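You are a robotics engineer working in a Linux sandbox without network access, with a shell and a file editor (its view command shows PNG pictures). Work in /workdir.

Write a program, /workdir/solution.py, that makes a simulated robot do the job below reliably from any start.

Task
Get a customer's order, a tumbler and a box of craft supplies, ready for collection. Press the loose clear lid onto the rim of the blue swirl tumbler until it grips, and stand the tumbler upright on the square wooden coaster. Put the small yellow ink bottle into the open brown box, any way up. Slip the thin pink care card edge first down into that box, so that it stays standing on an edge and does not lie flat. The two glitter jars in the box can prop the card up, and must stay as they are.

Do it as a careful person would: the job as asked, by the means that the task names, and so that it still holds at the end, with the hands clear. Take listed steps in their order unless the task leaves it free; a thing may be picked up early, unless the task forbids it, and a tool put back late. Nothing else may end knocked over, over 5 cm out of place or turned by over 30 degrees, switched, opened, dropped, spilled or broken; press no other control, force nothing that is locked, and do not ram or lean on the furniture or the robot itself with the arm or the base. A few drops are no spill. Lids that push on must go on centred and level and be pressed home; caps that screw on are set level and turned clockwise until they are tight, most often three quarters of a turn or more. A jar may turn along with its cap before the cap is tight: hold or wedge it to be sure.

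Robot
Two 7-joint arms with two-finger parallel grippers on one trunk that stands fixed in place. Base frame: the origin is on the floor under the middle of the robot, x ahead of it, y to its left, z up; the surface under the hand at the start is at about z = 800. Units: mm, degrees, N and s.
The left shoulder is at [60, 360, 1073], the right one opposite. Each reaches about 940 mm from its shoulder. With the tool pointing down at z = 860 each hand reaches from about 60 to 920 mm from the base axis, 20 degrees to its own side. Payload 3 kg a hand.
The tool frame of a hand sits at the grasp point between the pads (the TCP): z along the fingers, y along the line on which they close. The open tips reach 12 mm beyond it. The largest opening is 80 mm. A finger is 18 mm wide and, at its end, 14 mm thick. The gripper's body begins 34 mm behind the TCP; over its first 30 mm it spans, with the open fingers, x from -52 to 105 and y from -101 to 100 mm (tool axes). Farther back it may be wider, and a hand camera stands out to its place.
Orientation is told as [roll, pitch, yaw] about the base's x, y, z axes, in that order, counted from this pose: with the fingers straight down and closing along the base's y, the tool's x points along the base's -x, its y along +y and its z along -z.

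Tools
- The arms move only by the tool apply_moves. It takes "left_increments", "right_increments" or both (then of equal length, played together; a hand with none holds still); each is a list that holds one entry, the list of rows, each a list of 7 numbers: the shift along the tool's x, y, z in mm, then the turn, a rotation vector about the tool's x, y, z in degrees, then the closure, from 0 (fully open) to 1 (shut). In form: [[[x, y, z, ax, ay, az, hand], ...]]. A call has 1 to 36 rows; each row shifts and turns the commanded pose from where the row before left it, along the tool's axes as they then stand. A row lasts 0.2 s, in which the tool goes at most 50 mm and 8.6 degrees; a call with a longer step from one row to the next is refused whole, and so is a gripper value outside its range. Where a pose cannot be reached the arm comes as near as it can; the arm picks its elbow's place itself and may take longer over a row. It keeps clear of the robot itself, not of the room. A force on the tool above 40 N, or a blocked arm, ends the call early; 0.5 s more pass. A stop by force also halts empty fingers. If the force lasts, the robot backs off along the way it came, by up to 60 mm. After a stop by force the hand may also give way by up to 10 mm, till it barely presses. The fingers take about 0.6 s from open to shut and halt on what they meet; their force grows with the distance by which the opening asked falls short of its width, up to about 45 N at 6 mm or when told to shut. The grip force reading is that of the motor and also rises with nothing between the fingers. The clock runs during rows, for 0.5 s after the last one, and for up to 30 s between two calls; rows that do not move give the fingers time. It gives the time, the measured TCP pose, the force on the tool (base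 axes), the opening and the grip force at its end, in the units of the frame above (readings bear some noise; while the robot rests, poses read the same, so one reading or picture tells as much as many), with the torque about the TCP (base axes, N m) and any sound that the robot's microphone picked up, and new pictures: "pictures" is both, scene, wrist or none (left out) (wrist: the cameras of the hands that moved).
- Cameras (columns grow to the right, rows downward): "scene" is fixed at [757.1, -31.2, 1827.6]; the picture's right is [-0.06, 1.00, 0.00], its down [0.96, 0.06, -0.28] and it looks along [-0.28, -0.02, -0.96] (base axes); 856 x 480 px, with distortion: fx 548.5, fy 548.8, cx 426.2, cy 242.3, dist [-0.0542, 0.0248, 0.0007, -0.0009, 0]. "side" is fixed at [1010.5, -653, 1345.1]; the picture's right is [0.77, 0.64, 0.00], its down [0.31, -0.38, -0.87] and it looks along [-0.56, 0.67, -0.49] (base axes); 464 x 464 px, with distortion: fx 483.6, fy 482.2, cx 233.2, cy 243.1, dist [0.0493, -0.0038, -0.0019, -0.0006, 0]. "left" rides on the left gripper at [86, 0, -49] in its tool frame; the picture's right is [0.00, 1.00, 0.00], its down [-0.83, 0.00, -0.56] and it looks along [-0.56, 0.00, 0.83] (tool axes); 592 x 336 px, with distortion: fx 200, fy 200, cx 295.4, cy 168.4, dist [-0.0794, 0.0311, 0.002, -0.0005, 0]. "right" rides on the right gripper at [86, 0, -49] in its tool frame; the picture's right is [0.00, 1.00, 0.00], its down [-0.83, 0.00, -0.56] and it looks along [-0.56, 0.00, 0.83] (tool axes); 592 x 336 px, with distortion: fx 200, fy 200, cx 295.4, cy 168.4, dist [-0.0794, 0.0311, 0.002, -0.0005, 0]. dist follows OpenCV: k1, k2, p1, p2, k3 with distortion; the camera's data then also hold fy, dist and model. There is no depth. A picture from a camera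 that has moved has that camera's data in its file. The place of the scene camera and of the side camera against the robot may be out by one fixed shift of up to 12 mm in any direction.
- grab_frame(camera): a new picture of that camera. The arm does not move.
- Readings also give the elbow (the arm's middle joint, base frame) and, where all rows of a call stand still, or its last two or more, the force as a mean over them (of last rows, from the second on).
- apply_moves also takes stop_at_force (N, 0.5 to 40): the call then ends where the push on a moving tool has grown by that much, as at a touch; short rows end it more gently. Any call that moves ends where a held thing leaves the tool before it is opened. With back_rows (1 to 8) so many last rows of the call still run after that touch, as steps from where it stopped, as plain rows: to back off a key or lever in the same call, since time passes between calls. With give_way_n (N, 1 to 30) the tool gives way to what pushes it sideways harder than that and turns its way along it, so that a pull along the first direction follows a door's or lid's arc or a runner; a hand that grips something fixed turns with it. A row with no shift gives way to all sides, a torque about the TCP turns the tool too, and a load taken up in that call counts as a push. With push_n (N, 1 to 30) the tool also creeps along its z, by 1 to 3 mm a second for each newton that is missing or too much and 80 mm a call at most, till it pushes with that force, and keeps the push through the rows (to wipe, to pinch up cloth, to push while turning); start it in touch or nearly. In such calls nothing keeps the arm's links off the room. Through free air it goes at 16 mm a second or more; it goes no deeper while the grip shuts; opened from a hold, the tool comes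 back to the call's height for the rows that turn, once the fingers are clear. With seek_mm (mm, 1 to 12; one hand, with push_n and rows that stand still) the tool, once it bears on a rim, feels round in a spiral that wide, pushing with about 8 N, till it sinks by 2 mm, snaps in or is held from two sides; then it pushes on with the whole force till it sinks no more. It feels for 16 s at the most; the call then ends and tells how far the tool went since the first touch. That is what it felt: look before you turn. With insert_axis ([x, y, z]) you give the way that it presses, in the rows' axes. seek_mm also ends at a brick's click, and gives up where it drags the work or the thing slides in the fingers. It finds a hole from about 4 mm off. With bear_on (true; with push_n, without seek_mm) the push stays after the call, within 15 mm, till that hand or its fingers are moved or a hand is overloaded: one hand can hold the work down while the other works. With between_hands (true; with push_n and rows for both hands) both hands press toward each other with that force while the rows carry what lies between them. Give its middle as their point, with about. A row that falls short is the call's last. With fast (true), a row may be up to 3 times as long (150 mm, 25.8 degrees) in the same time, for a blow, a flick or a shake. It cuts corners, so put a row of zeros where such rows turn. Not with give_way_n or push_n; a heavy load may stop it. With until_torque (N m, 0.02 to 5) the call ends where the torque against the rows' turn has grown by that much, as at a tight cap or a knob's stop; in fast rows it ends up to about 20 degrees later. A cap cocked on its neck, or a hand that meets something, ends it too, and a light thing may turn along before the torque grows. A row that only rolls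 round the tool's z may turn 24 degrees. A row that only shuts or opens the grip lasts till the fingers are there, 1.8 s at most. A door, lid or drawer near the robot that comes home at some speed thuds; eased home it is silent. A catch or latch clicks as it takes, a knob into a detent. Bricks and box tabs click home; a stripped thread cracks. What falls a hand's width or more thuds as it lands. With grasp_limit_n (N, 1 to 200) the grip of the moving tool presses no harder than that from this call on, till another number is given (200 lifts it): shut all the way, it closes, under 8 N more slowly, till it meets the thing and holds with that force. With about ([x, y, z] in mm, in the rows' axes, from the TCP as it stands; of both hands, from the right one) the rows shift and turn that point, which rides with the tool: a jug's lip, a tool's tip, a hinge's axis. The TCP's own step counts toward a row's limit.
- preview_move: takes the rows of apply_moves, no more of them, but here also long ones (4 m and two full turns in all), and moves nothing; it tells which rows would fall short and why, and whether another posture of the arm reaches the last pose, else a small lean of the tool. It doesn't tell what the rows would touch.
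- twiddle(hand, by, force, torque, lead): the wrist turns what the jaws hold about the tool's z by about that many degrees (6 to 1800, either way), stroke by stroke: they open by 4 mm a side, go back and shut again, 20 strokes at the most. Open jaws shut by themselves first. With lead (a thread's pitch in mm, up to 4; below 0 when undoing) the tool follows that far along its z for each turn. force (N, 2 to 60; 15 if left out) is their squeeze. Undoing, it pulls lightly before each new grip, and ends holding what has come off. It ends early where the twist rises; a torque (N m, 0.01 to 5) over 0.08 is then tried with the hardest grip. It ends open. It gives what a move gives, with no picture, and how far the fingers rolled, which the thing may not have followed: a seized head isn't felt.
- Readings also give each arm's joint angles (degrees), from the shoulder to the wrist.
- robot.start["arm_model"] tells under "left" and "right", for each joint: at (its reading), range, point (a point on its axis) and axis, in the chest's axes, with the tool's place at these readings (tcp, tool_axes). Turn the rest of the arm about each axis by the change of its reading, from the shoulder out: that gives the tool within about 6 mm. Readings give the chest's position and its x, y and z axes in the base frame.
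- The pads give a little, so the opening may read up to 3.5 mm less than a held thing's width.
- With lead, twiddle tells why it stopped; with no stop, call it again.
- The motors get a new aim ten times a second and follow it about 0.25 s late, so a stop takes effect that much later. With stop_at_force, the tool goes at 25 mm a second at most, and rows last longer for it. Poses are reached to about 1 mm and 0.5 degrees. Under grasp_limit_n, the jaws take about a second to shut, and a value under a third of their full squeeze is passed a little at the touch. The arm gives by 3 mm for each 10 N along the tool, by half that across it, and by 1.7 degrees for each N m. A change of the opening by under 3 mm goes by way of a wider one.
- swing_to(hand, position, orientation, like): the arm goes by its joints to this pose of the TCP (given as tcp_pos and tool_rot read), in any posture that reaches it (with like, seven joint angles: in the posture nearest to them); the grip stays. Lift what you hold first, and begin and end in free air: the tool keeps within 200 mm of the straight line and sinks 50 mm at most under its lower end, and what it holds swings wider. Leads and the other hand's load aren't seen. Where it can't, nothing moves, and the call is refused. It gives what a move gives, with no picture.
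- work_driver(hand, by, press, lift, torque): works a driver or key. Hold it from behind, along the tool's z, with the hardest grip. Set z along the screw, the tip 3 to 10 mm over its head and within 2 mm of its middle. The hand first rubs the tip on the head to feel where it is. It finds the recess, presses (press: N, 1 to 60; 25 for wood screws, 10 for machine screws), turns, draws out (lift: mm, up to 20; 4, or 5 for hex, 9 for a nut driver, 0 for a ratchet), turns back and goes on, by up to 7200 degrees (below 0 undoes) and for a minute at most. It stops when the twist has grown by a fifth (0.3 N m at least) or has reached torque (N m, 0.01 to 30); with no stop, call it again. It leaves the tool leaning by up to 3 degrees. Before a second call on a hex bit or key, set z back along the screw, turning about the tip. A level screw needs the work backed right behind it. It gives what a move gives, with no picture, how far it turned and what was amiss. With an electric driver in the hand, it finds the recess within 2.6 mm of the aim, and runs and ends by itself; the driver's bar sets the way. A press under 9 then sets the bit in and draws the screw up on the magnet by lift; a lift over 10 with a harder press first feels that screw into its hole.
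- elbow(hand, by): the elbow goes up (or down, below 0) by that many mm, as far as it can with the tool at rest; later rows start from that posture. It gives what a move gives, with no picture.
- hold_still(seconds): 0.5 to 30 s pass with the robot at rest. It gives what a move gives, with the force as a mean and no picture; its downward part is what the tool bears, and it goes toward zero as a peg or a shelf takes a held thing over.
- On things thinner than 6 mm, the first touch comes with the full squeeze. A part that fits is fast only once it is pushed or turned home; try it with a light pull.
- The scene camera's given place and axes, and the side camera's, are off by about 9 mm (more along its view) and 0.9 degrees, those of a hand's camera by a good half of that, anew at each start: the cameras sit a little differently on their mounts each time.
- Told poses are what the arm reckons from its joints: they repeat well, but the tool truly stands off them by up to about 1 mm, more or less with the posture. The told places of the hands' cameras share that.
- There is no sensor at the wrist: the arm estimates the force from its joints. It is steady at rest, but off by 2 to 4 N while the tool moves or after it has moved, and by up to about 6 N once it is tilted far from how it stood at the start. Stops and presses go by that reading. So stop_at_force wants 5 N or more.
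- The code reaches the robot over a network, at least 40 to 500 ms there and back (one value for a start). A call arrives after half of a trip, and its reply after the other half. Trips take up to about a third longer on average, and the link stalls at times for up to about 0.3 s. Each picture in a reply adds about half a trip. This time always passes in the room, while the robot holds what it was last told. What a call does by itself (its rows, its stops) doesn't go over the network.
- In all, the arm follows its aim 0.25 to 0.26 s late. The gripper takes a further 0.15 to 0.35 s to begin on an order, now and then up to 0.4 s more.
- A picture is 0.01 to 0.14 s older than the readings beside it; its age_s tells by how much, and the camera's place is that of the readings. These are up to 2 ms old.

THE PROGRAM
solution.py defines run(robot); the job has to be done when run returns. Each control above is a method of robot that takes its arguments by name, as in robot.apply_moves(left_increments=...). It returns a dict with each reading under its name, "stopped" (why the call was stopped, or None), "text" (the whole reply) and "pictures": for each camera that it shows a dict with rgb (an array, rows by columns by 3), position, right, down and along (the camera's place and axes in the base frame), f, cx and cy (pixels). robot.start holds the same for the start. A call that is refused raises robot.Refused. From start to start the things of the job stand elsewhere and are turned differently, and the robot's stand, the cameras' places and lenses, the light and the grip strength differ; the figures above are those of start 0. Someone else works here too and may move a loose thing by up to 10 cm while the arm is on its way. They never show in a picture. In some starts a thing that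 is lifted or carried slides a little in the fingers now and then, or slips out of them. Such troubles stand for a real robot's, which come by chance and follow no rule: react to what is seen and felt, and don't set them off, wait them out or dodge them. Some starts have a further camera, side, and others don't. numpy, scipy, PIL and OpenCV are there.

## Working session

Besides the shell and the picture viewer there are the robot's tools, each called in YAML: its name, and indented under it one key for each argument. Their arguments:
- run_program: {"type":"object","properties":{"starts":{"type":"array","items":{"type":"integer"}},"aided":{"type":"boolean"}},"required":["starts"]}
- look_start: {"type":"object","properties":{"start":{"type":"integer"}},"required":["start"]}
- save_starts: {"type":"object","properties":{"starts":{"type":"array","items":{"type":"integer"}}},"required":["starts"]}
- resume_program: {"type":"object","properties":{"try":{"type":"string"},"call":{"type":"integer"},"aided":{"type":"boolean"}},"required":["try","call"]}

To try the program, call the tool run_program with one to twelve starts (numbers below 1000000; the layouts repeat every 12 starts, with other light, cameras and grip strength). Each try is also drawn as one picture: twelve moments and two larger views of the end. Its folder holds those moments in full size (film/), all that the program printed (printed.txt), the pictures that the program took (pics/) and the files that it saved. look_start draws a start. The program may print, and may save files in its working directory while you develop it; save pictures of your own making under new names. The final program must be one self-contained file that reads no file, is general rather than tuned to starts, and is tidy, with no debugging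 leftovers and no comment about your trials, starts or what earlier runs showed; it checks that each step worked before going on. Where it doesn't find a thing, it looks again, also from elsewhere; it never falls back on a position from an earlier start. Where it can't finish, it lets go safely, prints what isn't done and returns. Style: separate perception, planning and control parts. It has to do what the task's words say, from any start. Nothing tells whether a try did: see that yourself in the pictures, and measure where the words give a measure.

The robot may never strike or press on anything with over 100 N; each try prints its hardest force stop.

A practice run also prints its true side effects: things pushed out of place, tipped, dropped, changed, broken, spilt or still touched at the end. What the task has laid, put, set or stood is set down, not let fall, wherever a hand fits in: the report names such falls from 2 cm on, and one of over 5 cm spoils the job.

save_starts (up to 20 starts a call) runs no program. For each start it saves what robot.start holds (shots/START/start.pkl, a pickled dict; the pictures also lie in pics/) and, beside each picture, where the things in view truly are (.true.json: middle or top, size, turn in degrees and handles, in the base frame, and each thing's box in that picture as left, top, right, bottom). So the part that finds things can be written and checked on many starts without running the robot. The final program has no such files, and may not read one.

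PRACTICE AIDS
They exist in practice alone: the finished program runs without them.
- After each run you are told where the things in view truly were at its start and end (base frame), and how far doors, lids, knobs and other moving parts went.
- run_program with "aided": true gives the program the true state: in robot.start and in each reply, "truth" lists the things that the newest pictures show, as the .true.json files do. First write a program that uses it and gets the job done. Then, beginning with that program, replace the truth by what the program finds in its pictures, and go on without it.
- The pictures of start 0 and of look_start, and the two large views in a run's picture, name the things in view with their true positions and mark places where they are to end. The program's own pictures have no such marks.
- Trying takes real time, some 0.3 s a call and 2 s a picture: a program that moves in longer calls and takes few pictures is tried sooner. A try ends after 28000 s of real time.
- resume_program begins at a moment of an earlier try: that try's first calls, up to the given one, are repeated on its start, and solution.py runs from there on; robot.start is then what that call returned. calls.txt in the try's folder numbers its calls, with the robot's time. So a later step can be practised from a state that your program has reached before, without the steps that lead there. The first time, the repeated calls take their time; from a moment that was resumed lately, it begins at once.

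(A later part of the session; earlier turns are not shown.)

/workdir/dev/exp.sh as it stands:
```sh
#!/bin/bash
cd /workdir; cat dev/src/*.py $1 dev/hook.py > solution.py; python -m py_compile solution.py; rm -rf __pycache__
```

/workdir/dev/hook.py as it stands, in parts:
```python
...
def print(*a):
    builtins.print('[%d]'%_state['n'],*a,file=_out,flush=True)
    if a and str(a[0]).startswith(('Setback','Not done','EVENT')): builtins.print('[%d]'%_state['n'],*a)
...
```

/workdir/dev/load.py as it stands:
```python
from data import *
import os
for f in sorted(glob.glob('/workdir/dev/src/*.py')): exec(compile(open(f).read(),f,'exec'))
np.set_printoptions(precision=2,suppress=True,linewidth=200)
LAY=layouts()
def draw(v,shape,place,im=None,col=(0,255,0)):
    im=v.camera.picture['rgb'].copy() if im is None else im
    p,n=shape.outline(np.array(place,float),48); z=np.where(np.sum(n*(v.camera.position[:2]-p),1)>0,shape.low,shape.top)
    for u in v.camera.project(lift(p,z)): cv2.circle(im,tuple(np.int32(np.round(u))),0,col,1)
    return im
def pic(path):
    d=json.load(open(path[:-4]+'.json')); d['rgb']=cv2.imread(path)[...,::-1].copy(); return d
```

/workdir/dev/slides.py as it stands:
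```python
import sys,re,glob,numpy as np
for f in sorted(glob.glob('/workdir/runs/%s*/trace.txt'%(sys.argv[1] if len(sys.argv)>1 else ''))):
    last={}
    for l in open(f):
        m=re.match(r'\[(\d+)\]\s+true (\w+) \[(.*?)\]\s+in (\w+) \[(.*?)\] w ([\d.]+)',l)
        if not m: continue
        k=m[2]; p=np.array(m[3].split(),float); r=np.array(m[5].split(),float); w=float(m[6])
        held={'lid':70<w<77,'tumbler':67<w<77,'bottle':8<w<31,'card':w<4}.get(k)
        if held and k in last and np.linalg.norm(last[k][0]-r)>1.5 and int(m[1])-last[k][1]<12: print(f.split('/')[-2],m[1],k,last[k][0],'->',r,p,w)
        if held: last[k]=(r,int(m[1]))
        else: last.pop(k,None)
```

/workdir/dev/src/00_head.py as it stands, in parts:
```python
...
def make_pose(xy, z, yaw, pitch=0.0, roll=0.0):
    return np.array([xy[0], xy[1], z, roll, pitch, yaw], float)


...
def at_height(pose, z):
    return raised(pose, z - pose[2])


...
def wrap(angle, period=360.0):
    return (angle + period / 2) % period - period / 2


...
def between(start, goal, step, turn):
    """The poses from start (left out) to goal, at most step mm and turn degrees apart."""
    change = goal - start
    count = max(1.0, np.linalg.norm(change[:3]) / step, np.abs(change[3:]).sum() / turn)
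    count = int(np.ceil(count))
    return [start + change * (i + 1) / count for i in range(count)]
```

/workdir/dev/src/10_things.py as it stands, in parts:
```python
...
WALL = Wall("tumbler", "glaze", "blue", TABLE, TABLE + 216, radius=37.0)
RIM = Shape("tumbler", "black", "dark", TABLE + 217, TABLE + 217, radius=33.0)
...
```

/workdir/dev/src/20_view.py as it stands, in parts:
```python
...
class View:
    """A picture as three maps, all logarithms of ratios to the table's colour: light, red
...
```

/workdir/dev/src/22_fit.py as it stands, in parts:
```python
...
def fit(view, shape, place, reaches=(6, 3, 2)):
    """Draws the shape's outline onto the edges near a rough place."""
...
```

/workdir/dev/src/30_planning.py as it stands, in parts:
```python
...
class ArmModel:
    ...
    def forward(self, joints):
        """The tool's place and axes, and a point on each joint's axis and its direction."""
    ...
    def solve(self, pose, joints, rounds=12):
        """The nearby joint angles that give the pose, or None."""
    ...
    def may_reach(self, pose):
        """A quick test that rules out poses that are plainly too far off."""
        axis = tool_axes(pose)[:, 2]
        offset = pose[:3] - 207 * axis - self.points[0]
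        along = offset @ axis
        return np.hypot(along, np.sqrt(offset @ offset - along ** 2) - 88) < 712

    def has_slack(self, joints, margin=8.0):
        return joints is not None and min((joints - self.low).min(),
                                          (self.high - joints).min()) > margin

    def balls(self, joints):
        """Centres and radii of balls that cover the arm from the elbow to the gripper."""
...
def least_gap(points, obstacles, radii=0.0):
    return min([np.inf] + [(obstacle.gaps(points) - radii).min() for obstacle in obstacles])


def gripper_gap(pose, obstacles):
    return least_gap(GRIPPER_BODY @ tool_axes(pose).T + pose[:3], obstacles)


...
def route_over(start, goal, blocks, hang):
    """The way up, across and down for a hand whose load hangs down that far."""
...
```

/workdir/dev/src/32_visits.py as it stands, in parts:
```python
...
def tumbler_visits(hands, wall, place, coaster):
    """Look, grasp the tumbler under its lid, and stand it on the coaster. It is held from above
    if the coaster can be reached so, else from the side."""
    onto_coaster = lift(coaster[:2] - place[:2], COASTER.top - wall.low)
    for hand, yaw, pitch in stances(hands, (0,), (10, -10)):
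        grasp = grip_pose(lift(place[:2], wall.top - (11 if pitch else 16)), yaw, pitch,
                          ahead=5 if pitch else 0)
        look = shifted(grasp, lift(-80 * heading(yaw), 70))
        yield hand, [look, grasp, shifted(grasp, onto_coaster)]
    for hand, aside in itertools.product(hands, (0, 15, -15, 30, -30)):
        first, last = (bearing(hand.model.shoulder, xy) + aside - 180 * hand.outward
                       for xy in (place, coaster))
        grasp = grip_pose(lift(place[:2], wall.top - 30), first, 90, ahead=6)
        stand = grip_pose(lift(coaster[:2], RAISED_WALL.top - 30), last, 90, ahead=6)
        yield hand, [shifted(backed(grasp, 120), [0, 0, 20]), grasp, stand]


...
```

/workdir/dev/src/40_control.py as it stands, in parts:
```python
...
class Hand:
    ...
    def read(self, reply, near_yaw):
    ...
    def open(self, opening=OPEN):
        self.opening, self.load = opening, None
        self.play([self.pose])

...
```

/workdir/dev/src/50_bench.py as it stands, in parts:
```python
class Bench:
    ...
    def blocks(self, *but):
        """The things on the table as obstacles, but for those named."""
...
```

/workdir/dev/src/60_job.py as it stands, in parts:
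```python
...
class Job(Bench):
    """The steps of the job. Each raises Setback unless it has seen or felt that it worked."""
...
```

```bash
cd /workdir; python dev/slides.py 023 | cut -c1-200; grep -h "refit box\|refit jar\|refit bottle\|refit coaster" runs/023*/trace.txt | cut -c1-100; grep -h "seat \|seated\|height\|off the" runs/023_start{41,36,44}/trace.txt | cut -c1-100;  awk -F'[][]' '$2>=186 && $2<=193' runs/023_start36/trace.txt | cut -c1-170; awk -F'[][]' '$2>=82 && $2<=112' runs/023_start41/trace.txt | cut -c1-150; ls -la --time-style=full-iso runs/023_start*/film.png | cut -c30-
```

```text
023_start34 129 bottle [ 0.4  0.1 21.4] -> [-1.  -0.6 21.7] [700. 144. 957. -74.   1.] 21.4
023_start36 121 lid [-1.2 -0.1 13.2] -> [-1.7 -0.2 14.7] [ 591. -102.  830.  -97.    2.] 72.3
023_start36 148 lid [-1.4  0.3 13. ] -> [-0.5 -0.5 14.5] [ 613. -231. 1092.  -97.    2.] 72.3
023_start36 246 bottle [-1.7 -0.3 21.1] -> [-0.6 -0.4 35.1] [ 707.    0. 1005.   90.   19.] 20.8
023_start38 386 card [ 1.1  1.6 49.5] -> [ 1.7  0.2 49.3] [ 524.  212. 1001.  160.   89.] 1.6
[95]    refit coaster [-0.4  0.4 -0.1] q 0.91 shown 0.50 err [-1.   0.5]
[121]    refit bottle [-0.4  0.2  0. ] q 0.77 shown 1.00 err [-0.7 -0.1]
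[131]    refit box [ 0.1  0.2 -0.2] q 0.83 shown 0.46 err [0.2 0.1]
[137]    refit bottle [ 0.8 -2.1 -0. ] q 0.57 shown 1.00 err [ 0.7 -2.1]
[253]    refit box [ 0.   2.  -0.1] q 1.00 shown 0.57 err [0.2 2. ]
[256]    refit jar [-2. -0. -0.] q 0.80 shown 1.00 err None
[221]    refit coaster [-0.6  0.  -0.1] q 0.95 shown 0.52 err [-1.4 -0.3]
[241]    refit bottle [-0.5  0.8 -0. ] q 0.73 shown 1.00 err [0.2 2. ]
[251]    refit box [ 1.3  0.4 -0.1] q 0.87 shown 0.48 err [0.4 1.1]
[257]    refit bottle [1.1 0.1 0. ] q 0.46 shown 1.00 err [ 0.9 -0.2]
[342]    refit box [-1.2 -1.4  0. ] q 1.00 shown 0.67 err [-1.4 -1.3]
[345]    refit jar [-4.1  1.9  0. ] q 0.47 shown 1.00 err None
[184]    refit coaster [-0.3  0.2 -0.2] q 0.55 shown 0.53 err [-0.7 -0.1]
[277]    refit bottle [-0.3  0.5 -0. ] q 0.73 shown 1.00 err [-0.3  1.1]
[287]    refit box [ 1.2  0.7 -0.1] q 0.87 shown 0.48 err [0.8 0.5]
[293]    refit bottle [ 0.4 -2.4  0. ] q 0.52 shown 1.00 err [-0.  -1.6]
[393]    refit box [ 0.3  2.5 -0. ] q 1.00 shown 0.64 err [-0.3  2.6]
[396]    refit jar [-1.6  0.5 -0. ] q 0.81 shown 1.00 err None
[96]    refit coaster [0.2 0.7 0.1] q 1.00 shown 0.58 err [-1.  -0.3]
[130]    refit bottle [-0.4  0.4  0. ] q 0.76 shown 1.00 err [-1.2  1.2]
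[335]    refit box [ 0.2  2.  -0.2] q 1.00 shown 0.59 err [-0.5  3. ]
[338]    refit jar [-2.   0.6 -0. ] q 0.95 shown 1.00 err None
[109]    refit coaster [-0.   0.5  0.1] q 1.00 shown 0.59 err [0.1 0.6]
[129]    refit bottle [0.3 0.6 0. ] q 0.75 shown 1.00 err [0.4 0.5]
[139]    refit box [ 0.   0.4 -0.1] q 0.91 shown 0.50 err [-0.6 -0.1]
[145]    refit bottle [ 0.4 -1.5  0. ] q 0.45 shown 1.00 err [ 0.3 -2. ]
[230]    refit box [ 0.3  2.4 -0.2] q 1.00 shown 0.57 err [-0.4  1.5]
[233]    refit jar [-1.7  0.3 -0. ] q 0.77 shown 1.00 err None
[66] seat [ 0.4  0.5 -0.8  0.  -0.1 -0.1]
[68] seated [-0.5  0.2 -2.4  0.  -0.  -0. ] 
[74] press height -0.599999999999909 snap
[97] stand height 0.7000000000000455
[102] tumbler off the coaster's middle [-1.3  1.2  0. ]
[181] seat [ 0.1  0.1  0.3 -0.4  0.1  0.4]
[183] seated [ 0.3 -0.  -2.1  0.1  0.  -0.1] 
[189] press height 0.40000000000009095 
[198] press height -0.8999999999998636 snap
[222] stand height -0.2999999999999545
[227] tumbler off the coaster's middle [0.8 0.7 0. ]
[253] bottle height 14.399999999999977
[76] seat [ 0.4  0.7 -1.2 -0.  -0.2  0. ]
[79] seated [ 0.2 -0.  -1.6  0.  -0.1  0. ] 
[85] press height 0.40000000000009095 snap
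[110] stand height 0.39999999999997726
[115] tumbler off the coaster's middle [ 0.   0.5 -0. ]
[141] bottle height 0.20000000000004547
[186]    at right [ 591.2 -220.  1061.9    0.4    0.1  -45.1] [  6.   1.   8. 119.   0.  60.  60.]
[189]        apply_moves stopped: stopped in row 8 (right hand): the force on the tool changed by as much as was asked; the commanded pose now lies on the row's line, as 
[189] press height 0.40000000000009095 
[190] pressed -0.09999999999990905 [-1.2 -0.4 11.6] 
[191]        apply_moves stopped: None heard: snap
[191] pressed -0.8999999999998636 [-1.8 -0.5 26.5] snap
[192] Setback: the right hand did not get where it should.
[82]    see tumbler (array([ 621.5, -150.1,    0. ]), 'q 0.79', 'err', array([ 1.5, -0.1]))
[83]    at right [ 541.3 -150.1 1069.7    0.1    0.4   -0. ] [  2.  -4.  22. 123.   2.  61.  22.]
[85]    see tumbler (array([ 621.9, -150.5,    0. ]), 'q 0.82', 'err', array([ 1.9, -0.5]))
[90]       true tumbler [ 620. -150.  928.  -90.    0.]  in right [ 2.1  0.7 92.5] w 73.5
[90]       true lid [ 620. -150. 1037.  -90.    0.]  in right [  1.9   0.5 -16.5] w 73.5
[91]       true tumbler [ 586. -287. 1027.  -90.    0.]  in right [ 2.5 -0.2 92.5] w 73.5
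[91]       true lid [ 586. -286. 1137.  -90.    0.]  in right [  2.3   0.6 -17.5] w 73.5
[91]    at right [ 588.3 -286.6 1119.5   -0.1   -0.1   -0. ] [ -5.  -4.  13. 116.   1.  68.   7.]
[93]    see coaster (array([ 587.8, -286. ,   61.6]), 'q 1.00', 'err', array([-1.2, -1. ]))
[94]       true tumbler [ 585. -285.  935.  -90.    0.]  in right [ 2.2 -0.1 92.2] w 73.5
[94]       true lid [ 585. -285. 1044.  -90.    0.]  in right [  2.6   0.5 -16.8] w 73.5
[96]    refit coaster [0.2 0.7 0.1] q 1.00 shown 0.58 err [-1.  -0.3]
[97]       true tumbler [ 585. -285.  921.  -90.    0.]  in right [ 2.2  0.  91.7] w 73.5
[97]       true lid [ 586. -285. 1030.  -90.    0.]  in right [  1.6   0.6 -17.3] w 73.5
[97]        apply_moves stopped: stopped in row 7 (right hand): the force on the tool changed by as much as was asked; the commanded pose now lies on 
[97] stand height 0.7000000000000455
[98]       true lid [ 584. -285. 1030.  -90.    0.]  in right [  3.7   0.6 -17.1] w 79.9
[102]    see tumbler (array([ 586.5, -284.8,    0. ]), 'q 0.73', 'err', array([1.5, 0.2]))
[102] tumbler off the coaster's middle [-1.3  1.2  0. ]
[104]    at left [ 699.8   49.6 1048.6   -0.2   -0.    -0.2] [24. 31.  2. 78. -1. 71. 26.]
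[106]    see box (array([699.6,  50.5,  89.9]), 'q 1.00', 'err', array([-0.4,  0.5]))
036 1970-01-01 00:00:00.000000000 +0000 runs/023_start25/film.png
866 1970-01-01 00:00:00.000000000 +0000 runs/023_start34/film.png
792 1970-01-01 00:00:00.000000000 +0000 runs/023_start36/film.png
958 1970-01-01 00:00:00.000000000 +0000 runs/023_start38/film.png
119 1970-01-01 00:00:00.000000000 +0000 runs/023_start41/film.png
283 1970-01-01 00:00:00.000000000 +0000 runs/023_start44/film.png
```

```bash
cd /workdir/dev; cat t_body.py | head -20; cat > boxviews.py <<'E'
from load import *
import sys
def vl(run):
    out=pickle.load(open(f'/workdir/runs/{run}/views.pkl','rb'))
    for v in out: v['pic']['rgb']=cv2.imdecode(v['pic'].pop('png'),1); v['clear']=cv2.imdecode(v['clear'],0)
    return out
def mk(v):
    w=View(v['pic']); w.camera.position=v['position']; w.camera.axes=v['axes']; w.camera.doubt=1.0; w.clear=v['clear'].copy(); return w
def tile(ims,cols,out='/workdir/dev/m.png'):
    while len(ims)%cols: ims.append(np.zeros_like(ims[0]))
    cv2.imwrite(out,np.vstack([np.hstack(ims[i:i+cols]) for i in range(0,len(ims),cols)])[...,::-1])
if __name__=='__main__':
    ims=[]
    for run,idx in (('023_start41',(2,-1)),('023_start34',(-1,)),('023_start36',(-1,))):
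        V=[v for v in vl(run) if v['shape']=='box' and not v.get('refit')]
        for i in idx: ims.append(cv2.resize(V[i]['pic']['rgb'][30:230,146:446],None,fx=2,fy=2,interpolation=cv2.INTER_CUBIC))
    tile(ims,2)
E
python boxviews.py
```

```text
from load import *
import pickle
def vload(run):
    for e in pickle.load(open(f'/workdir/runs/{run}/views.pkl','rb')):
        p=dict(e['pic']); p['rgb']=cv2.imdecode(p.pop('png'),1)
        v=View(p); v.camera.position,v.camera.axes=e['position'],e['axes']; v.clear=cv2.imdecode(e['clear'],0)
        yield e,v
if __name__=='__main__':
  ims=[]
  for run in ('014_start25','014_start28'):
    e,v=list(vload(run))[-1]
    t=e['true']['tumbler']; im=v.camera.picture['rgb'].copy()
    c=(v.cue('blue')*255); c=np.nan_to_num(c).astype(np.uint8)
    d=((v.blue-v.red)*200+128).clip(0,255).astype(np.uint8)
    S=3; u=v.camera.project(lift(t[:2],1017)).astype(int); x0=u[0]-100; y0=max(0,u[1]-170)
    crop=lambda i: cv2.resize(i[y0:y0+230,x0:x0+200],None,fx=S,fy=S,interpolation=cv2.INTER_CUBIC)
    im=crop(im)
    for z,col in((800,(255,0,0)),(1010,(0,255,0)),(1017,(255,255,0))):
        for p in v.camera.project(lift(t[:2]+heading(np.arange(0,360,10.)).T*37,z)): cv2.circle(im,tuple(np.int32((p-[x0,y0]+.5)*S)),1,col,-1)
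    ims+=[im,crop(c),crop(d)]
```

View /workdir/dev/m.png

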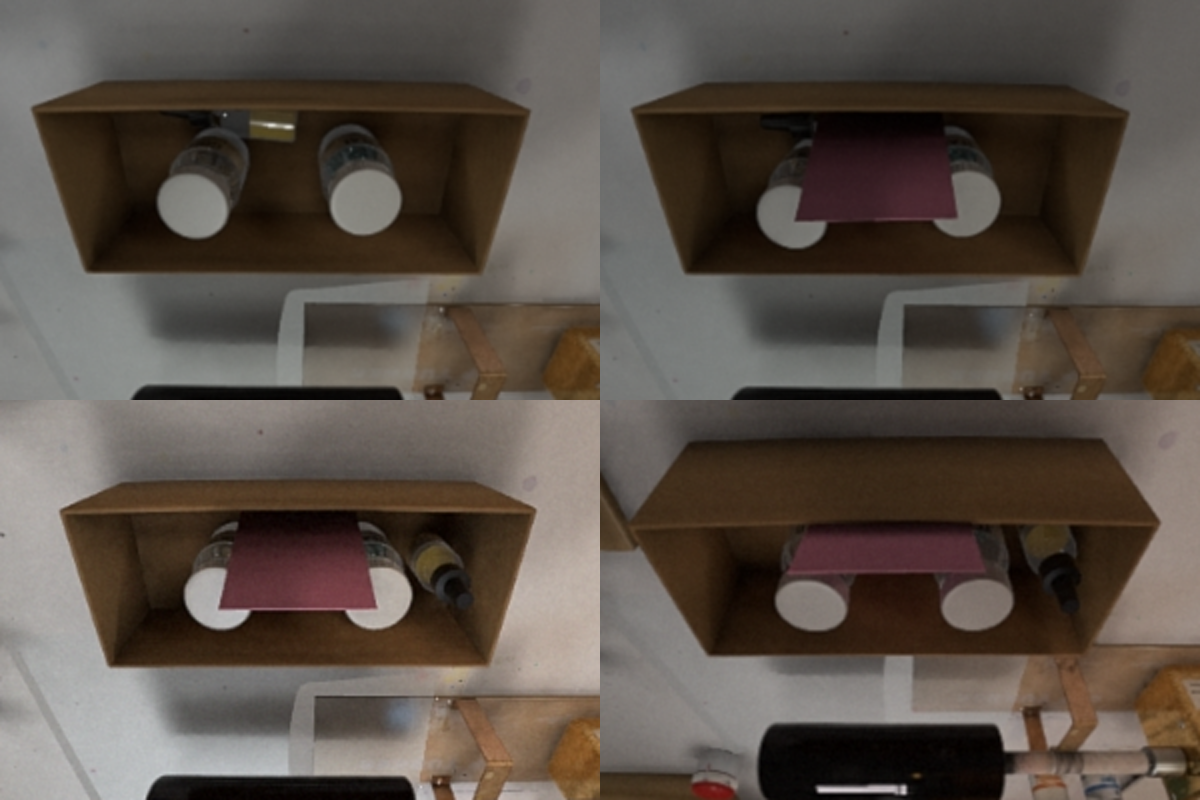

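```bash
cd /workdir/dev; cat > t_plan2.py <<'E'
from load import *
class Fake:
    def __init__(s,k): s.start=pickle.load(open(f'/workdir/shots/{k}/start.pkl','rb'))
j=Job(Fake(1)); j.places={n:np.array(p,float) for n,p in LAY[1].items()}; P=j.places
h=j.hands[0]; h.pose=np.array([878.7,-265.4,960.8,0.2,-19.9,-0.1]); h.joints=h.model.solve(h.pose,np.array([-16,55,37,66,-40,50,25.]),40)
print(h.model.low,h.model.high)
for q in (at_height(h.pose,1093),make_pose((420,-450),1200,0)):
    for p in between(h.pose,q,40,7): h.joints=h.model.solve(p,h.joints,40)
    h.pose=q
print(h.joints)
P['tumbler'][:2]=521.9,62.6
B=j.blocks('tumbler')
for hand,stops in tumbler_visits([h],WALL,P['tumbler'],P['coaster']):
    if stops[1][4]<45: continue
    route=[h.pose]
    for s in stops: route+=route_over(route[-1],s,B,205 if s is stops[-1] else 50)
    J=h.joints; worst=99; room=999
    for a,b in zip(route,route[1:]):
        for p in between(a,b,60,20):
            J=h.model.solve(p,J)
            if J is None: break
            sl=np.minimum(J-h.model.low,h.model.high-J)
            if sl.min()<worst: worst,wj,wp=sl.min(),J,p
            c,r=h.model.balls(J); room=min(room,gripper_gap(p,B),least_gap(c,B,r))
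        if J is None: print('none at',p); break
    print(stops[1][5].round(),'slack %.0f room %.0f'%(worst,room),wj.round(),wp.round(),[h.model.may_reach(s) for s in stops])
E
python t_plan2.py; cat > t_rim.py <<'E'
from boxviews import *
for run in ('021_start28','022_start34','022_start39','022_start42','022_start43','022_start41'):
    for v in vl(run):
        if v.get('refit') and v['shape']=='tumbler':
            w=mk(v); a=fit(w,RIM,v['last'],(4,3,2)); w.clear[:]=1; b=fit(w,RIM,v['last'],(4,3,2))
            print(run,'masked q %.2f shown %.2f'%(a.quality,a.shown),a.place[:2]-v['true']['tumbler'][:2],'open q %.2f'%b.quality,b.place[:2]-v['true']['tumbler'][:2])
E
python t_rim.py
cat > e1.py <<'E'
def run(robot):
    job=Job(robot); h=job.hands[0]
    r=robot.preview_move(right_increments=[[[0,0,100,0,0,0,0],[-500,0,0,0,0,0,0],[300,0,0,0,30,100,0]]])
    builtins.print({k:v for k,v in r.items() if k not in('truth',)})
    r=robot.preview_move(right_increments=[[[0,0,100,0,0,0,0],[-50,0,0,0,0,0,0]]])
    builtins.print({k:v for k,v in r.items() if k not in('truth',)})
E
./exp.sh dev/e1.py
```

```text
[-164.  -99. -164.   30. -164.  -33. -209.] [164.  99. 164. 174. 164. 179. 119.]
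[-54.34 -40.62  29.3  131.61  18.65  85.43 -32.81]
222.0 slack -45 room 81 [ -59. -114.   98.  157.   13.  -78.  -71.] [ 429.  -22. 1006.    0.   90.  222.] [np.True_, np.True_, np.True_]
none at [ 934.4  -271.14  998.      0.     90.    200.91]
237.0 slack -72 room 67 [ -83.  -91.  101.  144.    9. -105.  -96.] [ 454.  -44. 1006.    0.   90.  237.] [np.True_, np.True_, np.True_]
207.0 slack -27 room 98 [ -60. -126.   87.  139.   -7.  -47.  -49.] [517.  60. 986.   0.  90. 207.] [np.True_, np.True_, np.True_]
none at [ 889.02 -235.92 1125.      0.     90.    219.97]
252.0 slack -85 room 61 [-103.  -74.  111.  129.  -15. -118. -120.] [ 484.  -58. 1006.    0.   90.  252.] [np.True_, np.True_, np.True_]
192.0 slack -21 room 90 [ -54. -120.   83.  135.  -40.  -29.  -28.] [516.  61. 986.   0.  90. 192.] [np.True_, np.True_, np.True_]
022_start34 masked q 0.44 shown 0.24 [-0.53  0.58] open q 0.22 [-0.85  0.57]
022_start39 masked q 0.49 shown 0.27 [0.43 0.06] open q 0.39 [0.45 0.14]
022_start42 masked q 0.00 shown 0.20 [-0.05  0.18] open q 0.30 [-0.01  0.21]
022_start43 masked q 0.47 shown 0.26 [ 0.88 -0.45] open q 0.42 [ 0.87 -0.54]
022_start41 masked q 0.44 shown 0.24 [-0.26 -0.98] open q 0.82 [-0.42 -1.08]
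```

run_program:
  starts: [0]
  aided: true

```text
start 0: the program ran to its end; ended at 0 s after 2 calls; force stops 0; side effects: none; picture: runs/024_start0/film.png
truly, at the start (base frame, mm): blue swirl tumbler middle [591.0, -220.0, 908.0], turned 148.0 degrees; wooden coaster middle [719.0, -238.0, 806.0], turned -3.0 degrees; yellow ink bottle middle [670.0, 240.0, 843.0], turned 0.0 degrees; packing box middle [750.0, 0.0, 844.0], turned -90.0 degrees; care card middle [620.0, -3.0, 801.0], turned -179.0 degrees; gift carton top [750.0, 0.0, 804.0], turned -90.0 degrees; ink bottle cap middle [670.0, 240.0, 873.0], turned 0.0 degrees; lid middle [750.0, 45.0, 887.0], turned -90.0 degrees; lid middle [750.0, -45.0, 887.0], turned -90.0 degrees; glitter jar middle [750.0, 45.0, 847.0], turned -90.0 degrees; glitter jar middle [750.0, -45.0, 847.0], turned -90.0 degrees; turner switch middle [950.0, 304.0, 941.0], turned to -12.0 degrees (shut -12.0, open 12.0); tumbler lid middle [590.0, -100.0, 807.0], turned -90.0 degrees; drive socket middle [950.0, 253.0, 896.0], turned to 0.0 degrees (shut 0.0, open 360.0); turner arm middle [950.0, 95.0, 896.0], turned 90.0 degrees
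truly, at the end (base frame, mm): blue swirl tumbler middle [591.0, -220.0, 908.0], turned 148.0 degrees; wooden coaster middle [719.0, -238.0, 806.0], turned -3.0 degrees; yellow ink bottle middle [670.0, 240.0, 843.0], turned 0.0 degrees; packing box middle [750.0, 0.0, 844.0], turned -90.0 degrees; care card middle [620.0, -3.0, 801.0], turned -179.0 degrees; gift carton top [750.0, 0.0, 804.0], turned -90.0 degrees; ink bottle cap middle [670.0, 240.0, 873.0], turned 0.0 degrees; lid middle [750.0, 45.0, 887.0], turned -90.0 degrees; lid middle [750.0, -45.0, 887.0], turned -90.0 degrees; glitter jar middle [750.0, 45.0, 847.0], turned -90.0 degrees; glitter jar middle [750.0, -45.0, 847.0], turned -90.0 degrees; turner switch middle [950.0, 304.0, 941.0], turned to -12.0 degrees (shut -12.0, open 12.0); tumbler lid middle [590.0, -100.0, 807.0], turned -90.0 degrees; drive socket middle [950.0, 253.0, 896.0], turned to 0.0 degrees (shut 0.0, open 360.0); turner arm middle [950.0, 95.0, 896.0], turned 90.0 degrees
truly, parts that move: turner switch turns from -12 (shut) to 12 (open) degrees: -12 at the start, -12 to -12 on the way, -12 at the end; drive socket turns from 0 (shut) to 360 (open) degrees: 0 at the start, 0 to 0 on the way, 0 at the end
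{'stopped': None, 'text': 'right hand would fall short: row 2, 3 (row 2: the arm is stretched; short by 200.0 mm and 0.0 degrees; another posture of the arm reaches the last pose)', 'right hand would fall short': 'row 2, 3 (row 2: the arm is stretched; short by 200.0 mm and 0.0 degrees; another posture of the arm reaches the last pose)', 'pictures': {}}
{'stopped': None, 'text': 'every row is in reach', 'every row is in reach': '', 'pictures': {}}
```

```bash
cd /workdir/dev; cat > t_side.py <<'E'
from load import *
class Fake:
    def __init__(s,k): s.start=pickle.load(open(f'/workdir/shots/{k}/start.pkl','rb'))
j=Job(Fake(1)); j.places={n:np.array(p,float) for n,p in LAY[1].items()}; P=j.places
h=j.hands[0]; B=j.blocks('tumbler'); rng=np.random.default_rng(0)
def test(J,ready,tum,co):
    res=[]
    for hand,stops in tumbler_visits([h],WALL,np.r_[tum,0],np.r_[co,0]):
        if stops[1][4]<45: continue
        route=[ready]
        for s in stops: route+=route_over(route[-1],s,j.blocks() if s is stops[0] else B,205 if s is stops[-1] else 50)
        K=J; worst=99; room=999
        for a,b in zip(route,route[1:]):
            for p in between(a,b,60,20):
                K=h.model.solve(p,K) if K is not None else None
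                if K is None: worst=-99; break
                worst=min(worst,np.minimum(K-h.model.low,h.model.high-K).min())
                c,r=h.model.balls(K); room=min(room,gripper_gap(p,B),least_gap(c,B,r),(c[:,2]-r).min()-890)
        res.append((int(worst),int(room)))
    return res
ready=make_pose((600,-200),1200,200,90)
found=[]
for i in range(150):
    J=h.model.solve(ready,rng.uniform(h.model.low,h.model.high),60)
    if J is None: continue
    if not h.model.has_slack(J,15) or any(np.abs(J-F).max()<18 for F in found): continue
    found.append(J)
    r=test(J,ready,(525,62),(940,-269))
    if max(r)[0]>10: print(J.round(),h.model.forward(J)[2][3].round(),r,test(J,ready,(560,-330),(900,-400))[:3])
print(len(found))
for hh in j.hands: print(hh.model.solve(make_pose((420,450*hh.outward),1200,0),np.array([0,-25,0,130,0,75,0.]),40))
E
python t_side.py
```

```text
0
[ -4.39 -34.46  -7.33 132.4   -4.2   81.87  -9.84]
[ -4.4  -34.46  -7.35 132.4   -4.2   81.86  -9.86]
```

```bash
cd /workdir/dev; python - <<'E'
s=open('t_side.py').read()
i=s.index('ready=make_pose')
s=s[:i]+'''
for ready in (make_pose((600,-200),1200,200,90),make_pose((700,-100),1150,200,90),make_pose((540,0),1150,215,90)):
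  found=[]; n=0
  for i in range(120):
    J=h.model.solve(ready,rng.uniform(h.model.low,h.model.high),80)
    if J is None: continue
    mid=(h.model.low+h.model.high)/2; J=mid+wrap(J-mid); n+=1
    if not h.model.has_slack(J,8) or any(np.abs(J-F).max()<25 for F in found): continue
    found.append(J)
    r=test(J,ready,(525,62),(940,-269))
    if max(r)[0]>0: print(J.round(),h.model.forward(J)[2][3].round(),r)
  print(ready,n,len(found))
'''
open('t_side.py','w').write(s)
E
python t_side.py
```

```text
[ 600. -200. 1200.    0.   90.  200.] 120 0
[ 700. -100. 1150.    0.   90.  200.] 120 0
[ 540.    0. 1150.    0.   90.  215.] 120 0
```

```bash
cd /workdir/dev; python - <<'E'
s=open('t_side.py').read()
i=s.index('for ready in')
s=s[:i]+'''
mid=(h.model.low+h.model.high)/2
for ready in (make_pose((600,-200),1200,200,90),make_pose((520,60),986,215,90),make_pose((520,60),986,190,90),make_pose((935,-267),998,186,90),make_pose((935,-267),1110,186,90),make_pose((935,-267),998,160,90)):
  found=[]
  for i in range(200):
    J=h.model.solve(ready,rng.uniform(h.model.low,h.model.high),80)
    if J is None: continue
    J=mid+wrap(J-mid); found.append((np.minimum(J-h.model.low,h.model.high-J).min(),J))
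  found.sort(key=lambda e:-e[0]); print(ready); shown=[]
  for sl,J in found:
    if len(shown)<4 and all(np.abs(J-F).max()>40 for F in shown): shown.append(J); print('   %.0f'%sl,J.round(),h.model.forward(J)[2][3].round())
'''
open('t_side2.py','w').write(s)
E
python t_side2.py
```

```text
[ 600. -200. 1200.    0.   90.  200.]
   7 [-60. -60.  69. 142. 157.  45.  74.] [  -4.  -96. 1255.]
   7 [ 118.   65. -110.  142.  157.   47.   79.] [  -1.  -80. 1230.]
   7 [ -79.   88.  106.  142. -157.   44. -102.] [ 197. -655. 1106.]
   6 [ 100.  -84.  -74.  141. -158.   43.  -98.] [ 191. -654. 1127.]
[520.  60. 986.   0.  90. 215.]
   3 [ -56.  -57.  104.  133. -161.   46.   44.] [ -27.  -85. 1227.]
   2 [ 122.   51.  -74.  134. -162.   48.   38.] [  -9.  -97. 1254.]
   -0 [ 130.   91.  -81.  130. -164.   36.   79.] [ -80.  -66. 1057.]
   -2 [ 136. -100. -100.  136.  166.   57.  -91.] [ 337. -518. 1002.]
[520.  60. 986.   0.  90. 190.]
   44 [ 120.   45.  -71.  128. -120.   38.   -1.] [   7. -110. 1276.]
   43 [ -62.  -41.  112.  128. -121.   41.   -4.] [  20. -120. 1290.]
   34 [  77.   18.  -24.  132. -130.   63.  -19.] [ 132. -203. 1350.]
   30 [  35.   17.   19.  133. -134.   71.  -25.] [ 183. -242. 1352.]
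[ 935. -267.  998.    0.   90.  186.]
   -3 [-131. -100.   86.   64. -167.   21.   88.] [ 328. -181. 1022.]
   -3 [-21. 101.  94.  63. -13. -36.  92.] [ 380. -397. 1020.]
   -3 [-146. -101.   86.   64.   13.  -36.  -92.] [ 365. -255. 1020.]
   -3 [ 144. -100.  -86.   64.  167.   21.  -88.] [ 360. -479. 1023.]
[ 935. -267. 1110.    0.   90.  186.]
   -2 [   6.   57.    1.   68.    0.  -35. -181.] [ 369. -328. 1174.]
   -2 [-166.  -58.  163.   68.   -1.  -35. -165.] [ 367. -307. 1172.]
   -2 [  25.   63.  -41.   67.   -4.  -35. -141.] [ 365. -280. 1158.]
   -3 [-146.  -79.  102.   66.   -6.  -36. -101.] [ 365. -252. 1116.]
[ 935. -267.  998.    0.   90.  160.]
   38 [  21.   54.  -17.   68. -125.   36.  -33.] [ 352. -277. 1193.]
   28 [ 42.  71. -62.  64. -97.  16. -23.] [ 341. -207. 1139.]
   26 [-138.  -72.  116.   64.  -95.   15.  -22.] [ 341. -205. 1135.]
   21 [  -5.   55.   23.   71. -143.   49.  -47.] [ 363. -355. 1194.]
```

```bash
cd /workdir/dev; sed -i 's/itertools.product(hands, (0, 15, -15, 30, -30))/itertools.product(hands, (30, 40, 20))/; s/+ aside - 180 \* hand.outward/+ (aside - 180) * hand.outward/' src/32_visits.py; python - <<'E'
s=open('t_side.py').read()
i=s.index('for ready in')
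s=s[:i]+'''
for ready in (make_pose((600,-150),1200,165,90),make_pose((600,-250),1200,155,90),make_pose((650,-200),1200,155,90)):
  for seed in ([30,20,10,125,-130,60,-25.],[0,0,30,125,-130,60,-25.],[-30,-20,70,125,-130,50,-25.]):
    J=h.model.solve(ready,np.array(seed),40)
    print(ready,J.round(),test(J,ready,(525,62),(940,-269)),test(J,ready,(560,-330),(900,-400)),test(J,ready,(620,-150),(860,-100)))
'''
open('t_side3.py','w').write(s)
E
python t_side3.py
```

```text
[ 600. -150. 1200.    0.   90.  165.] [  25.  -12.    6.  135. -117.   54.  -48.] [(24, 44), (30, 44), (13, 44)] [(4, 44), (13, 44), (-2, 44)] [(19, 44), (26, 44), (13, 44)]
[ 600. -150. 1200.    0.   90.  165.] [  -1.  -14.   30.  135. -115.   49.  -45.] [(22, 44), (30, 36), (10, 44)] [(5, 43), (13, 44), (-1, 43)] [(19, 44), (27, 44), (11, 44)]
[ 600. -150. 1200.    0.   90.  165.] [ -30.  -23.   55.  134. -111.   39.  -40.] [(23, 44), (23, 44), (4, 43)] [(6, 37), (13, 32), (0, 43)] [(19, 43), (27, 44), (0, 43)]
[ 600. -250. 1200.    0.   90.  155.] [  21.  -17.    2.  140. -116.   55.  -48.] [(23, 44), (26, 44), (13, 44)] [(4, 44), (13, 44), (-2, 44)] [(19, 44), (26, 44), (13, 44)]
[ 600. -250. 1200.    0.   90.  155.] [  -5.  -19.   26.  140. -114.   49.  -45.] [(22, 44), (27, 35), (10, 44)] [(5, 43), (13, 44), (-1, 43)] [(19, 44), (27, 44), (10, 44)]
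[ 600. -250. 1200.    0.   90.  155.] [ -32.  -26.   48.  138. -110.   38.  -41.] [(23, 44), (23, 44), (2, 43)] [(6, 37), (13, 32), (0, 43)] [(19, 43), (27, 44), (0, 43)]
[ 650. -200. 1200.    0.   90.  155.] [  23.   -6.    4.  129. -113.   58.  -50.] [(24, 44), (30, 44), (13, 44)] [(4, 44), (13, 44), (-2, 44)] [(19, 44), (26, 44), (13, 44)]
[ 650. -200. 1200.    0.   90.  155.] [  -3.   -6.   28.  128. -112.   56.  -49.] [(22, 44), (31, 37), (10, 44)] [(5, 44), (13, 44), (-1, 43)] [(19, 44), (26, 44), (11, 44)]
[ 650. -200. 1200.    0.   90.  155.] [ -40.  -13.   62.  128. -109.   49.  -47.] [(23, 44), (23, 44), (3, 43)] [(6, 37), (13, 32), (0, 44)] [(19, 43), (27, 44), (1, 43)]
```

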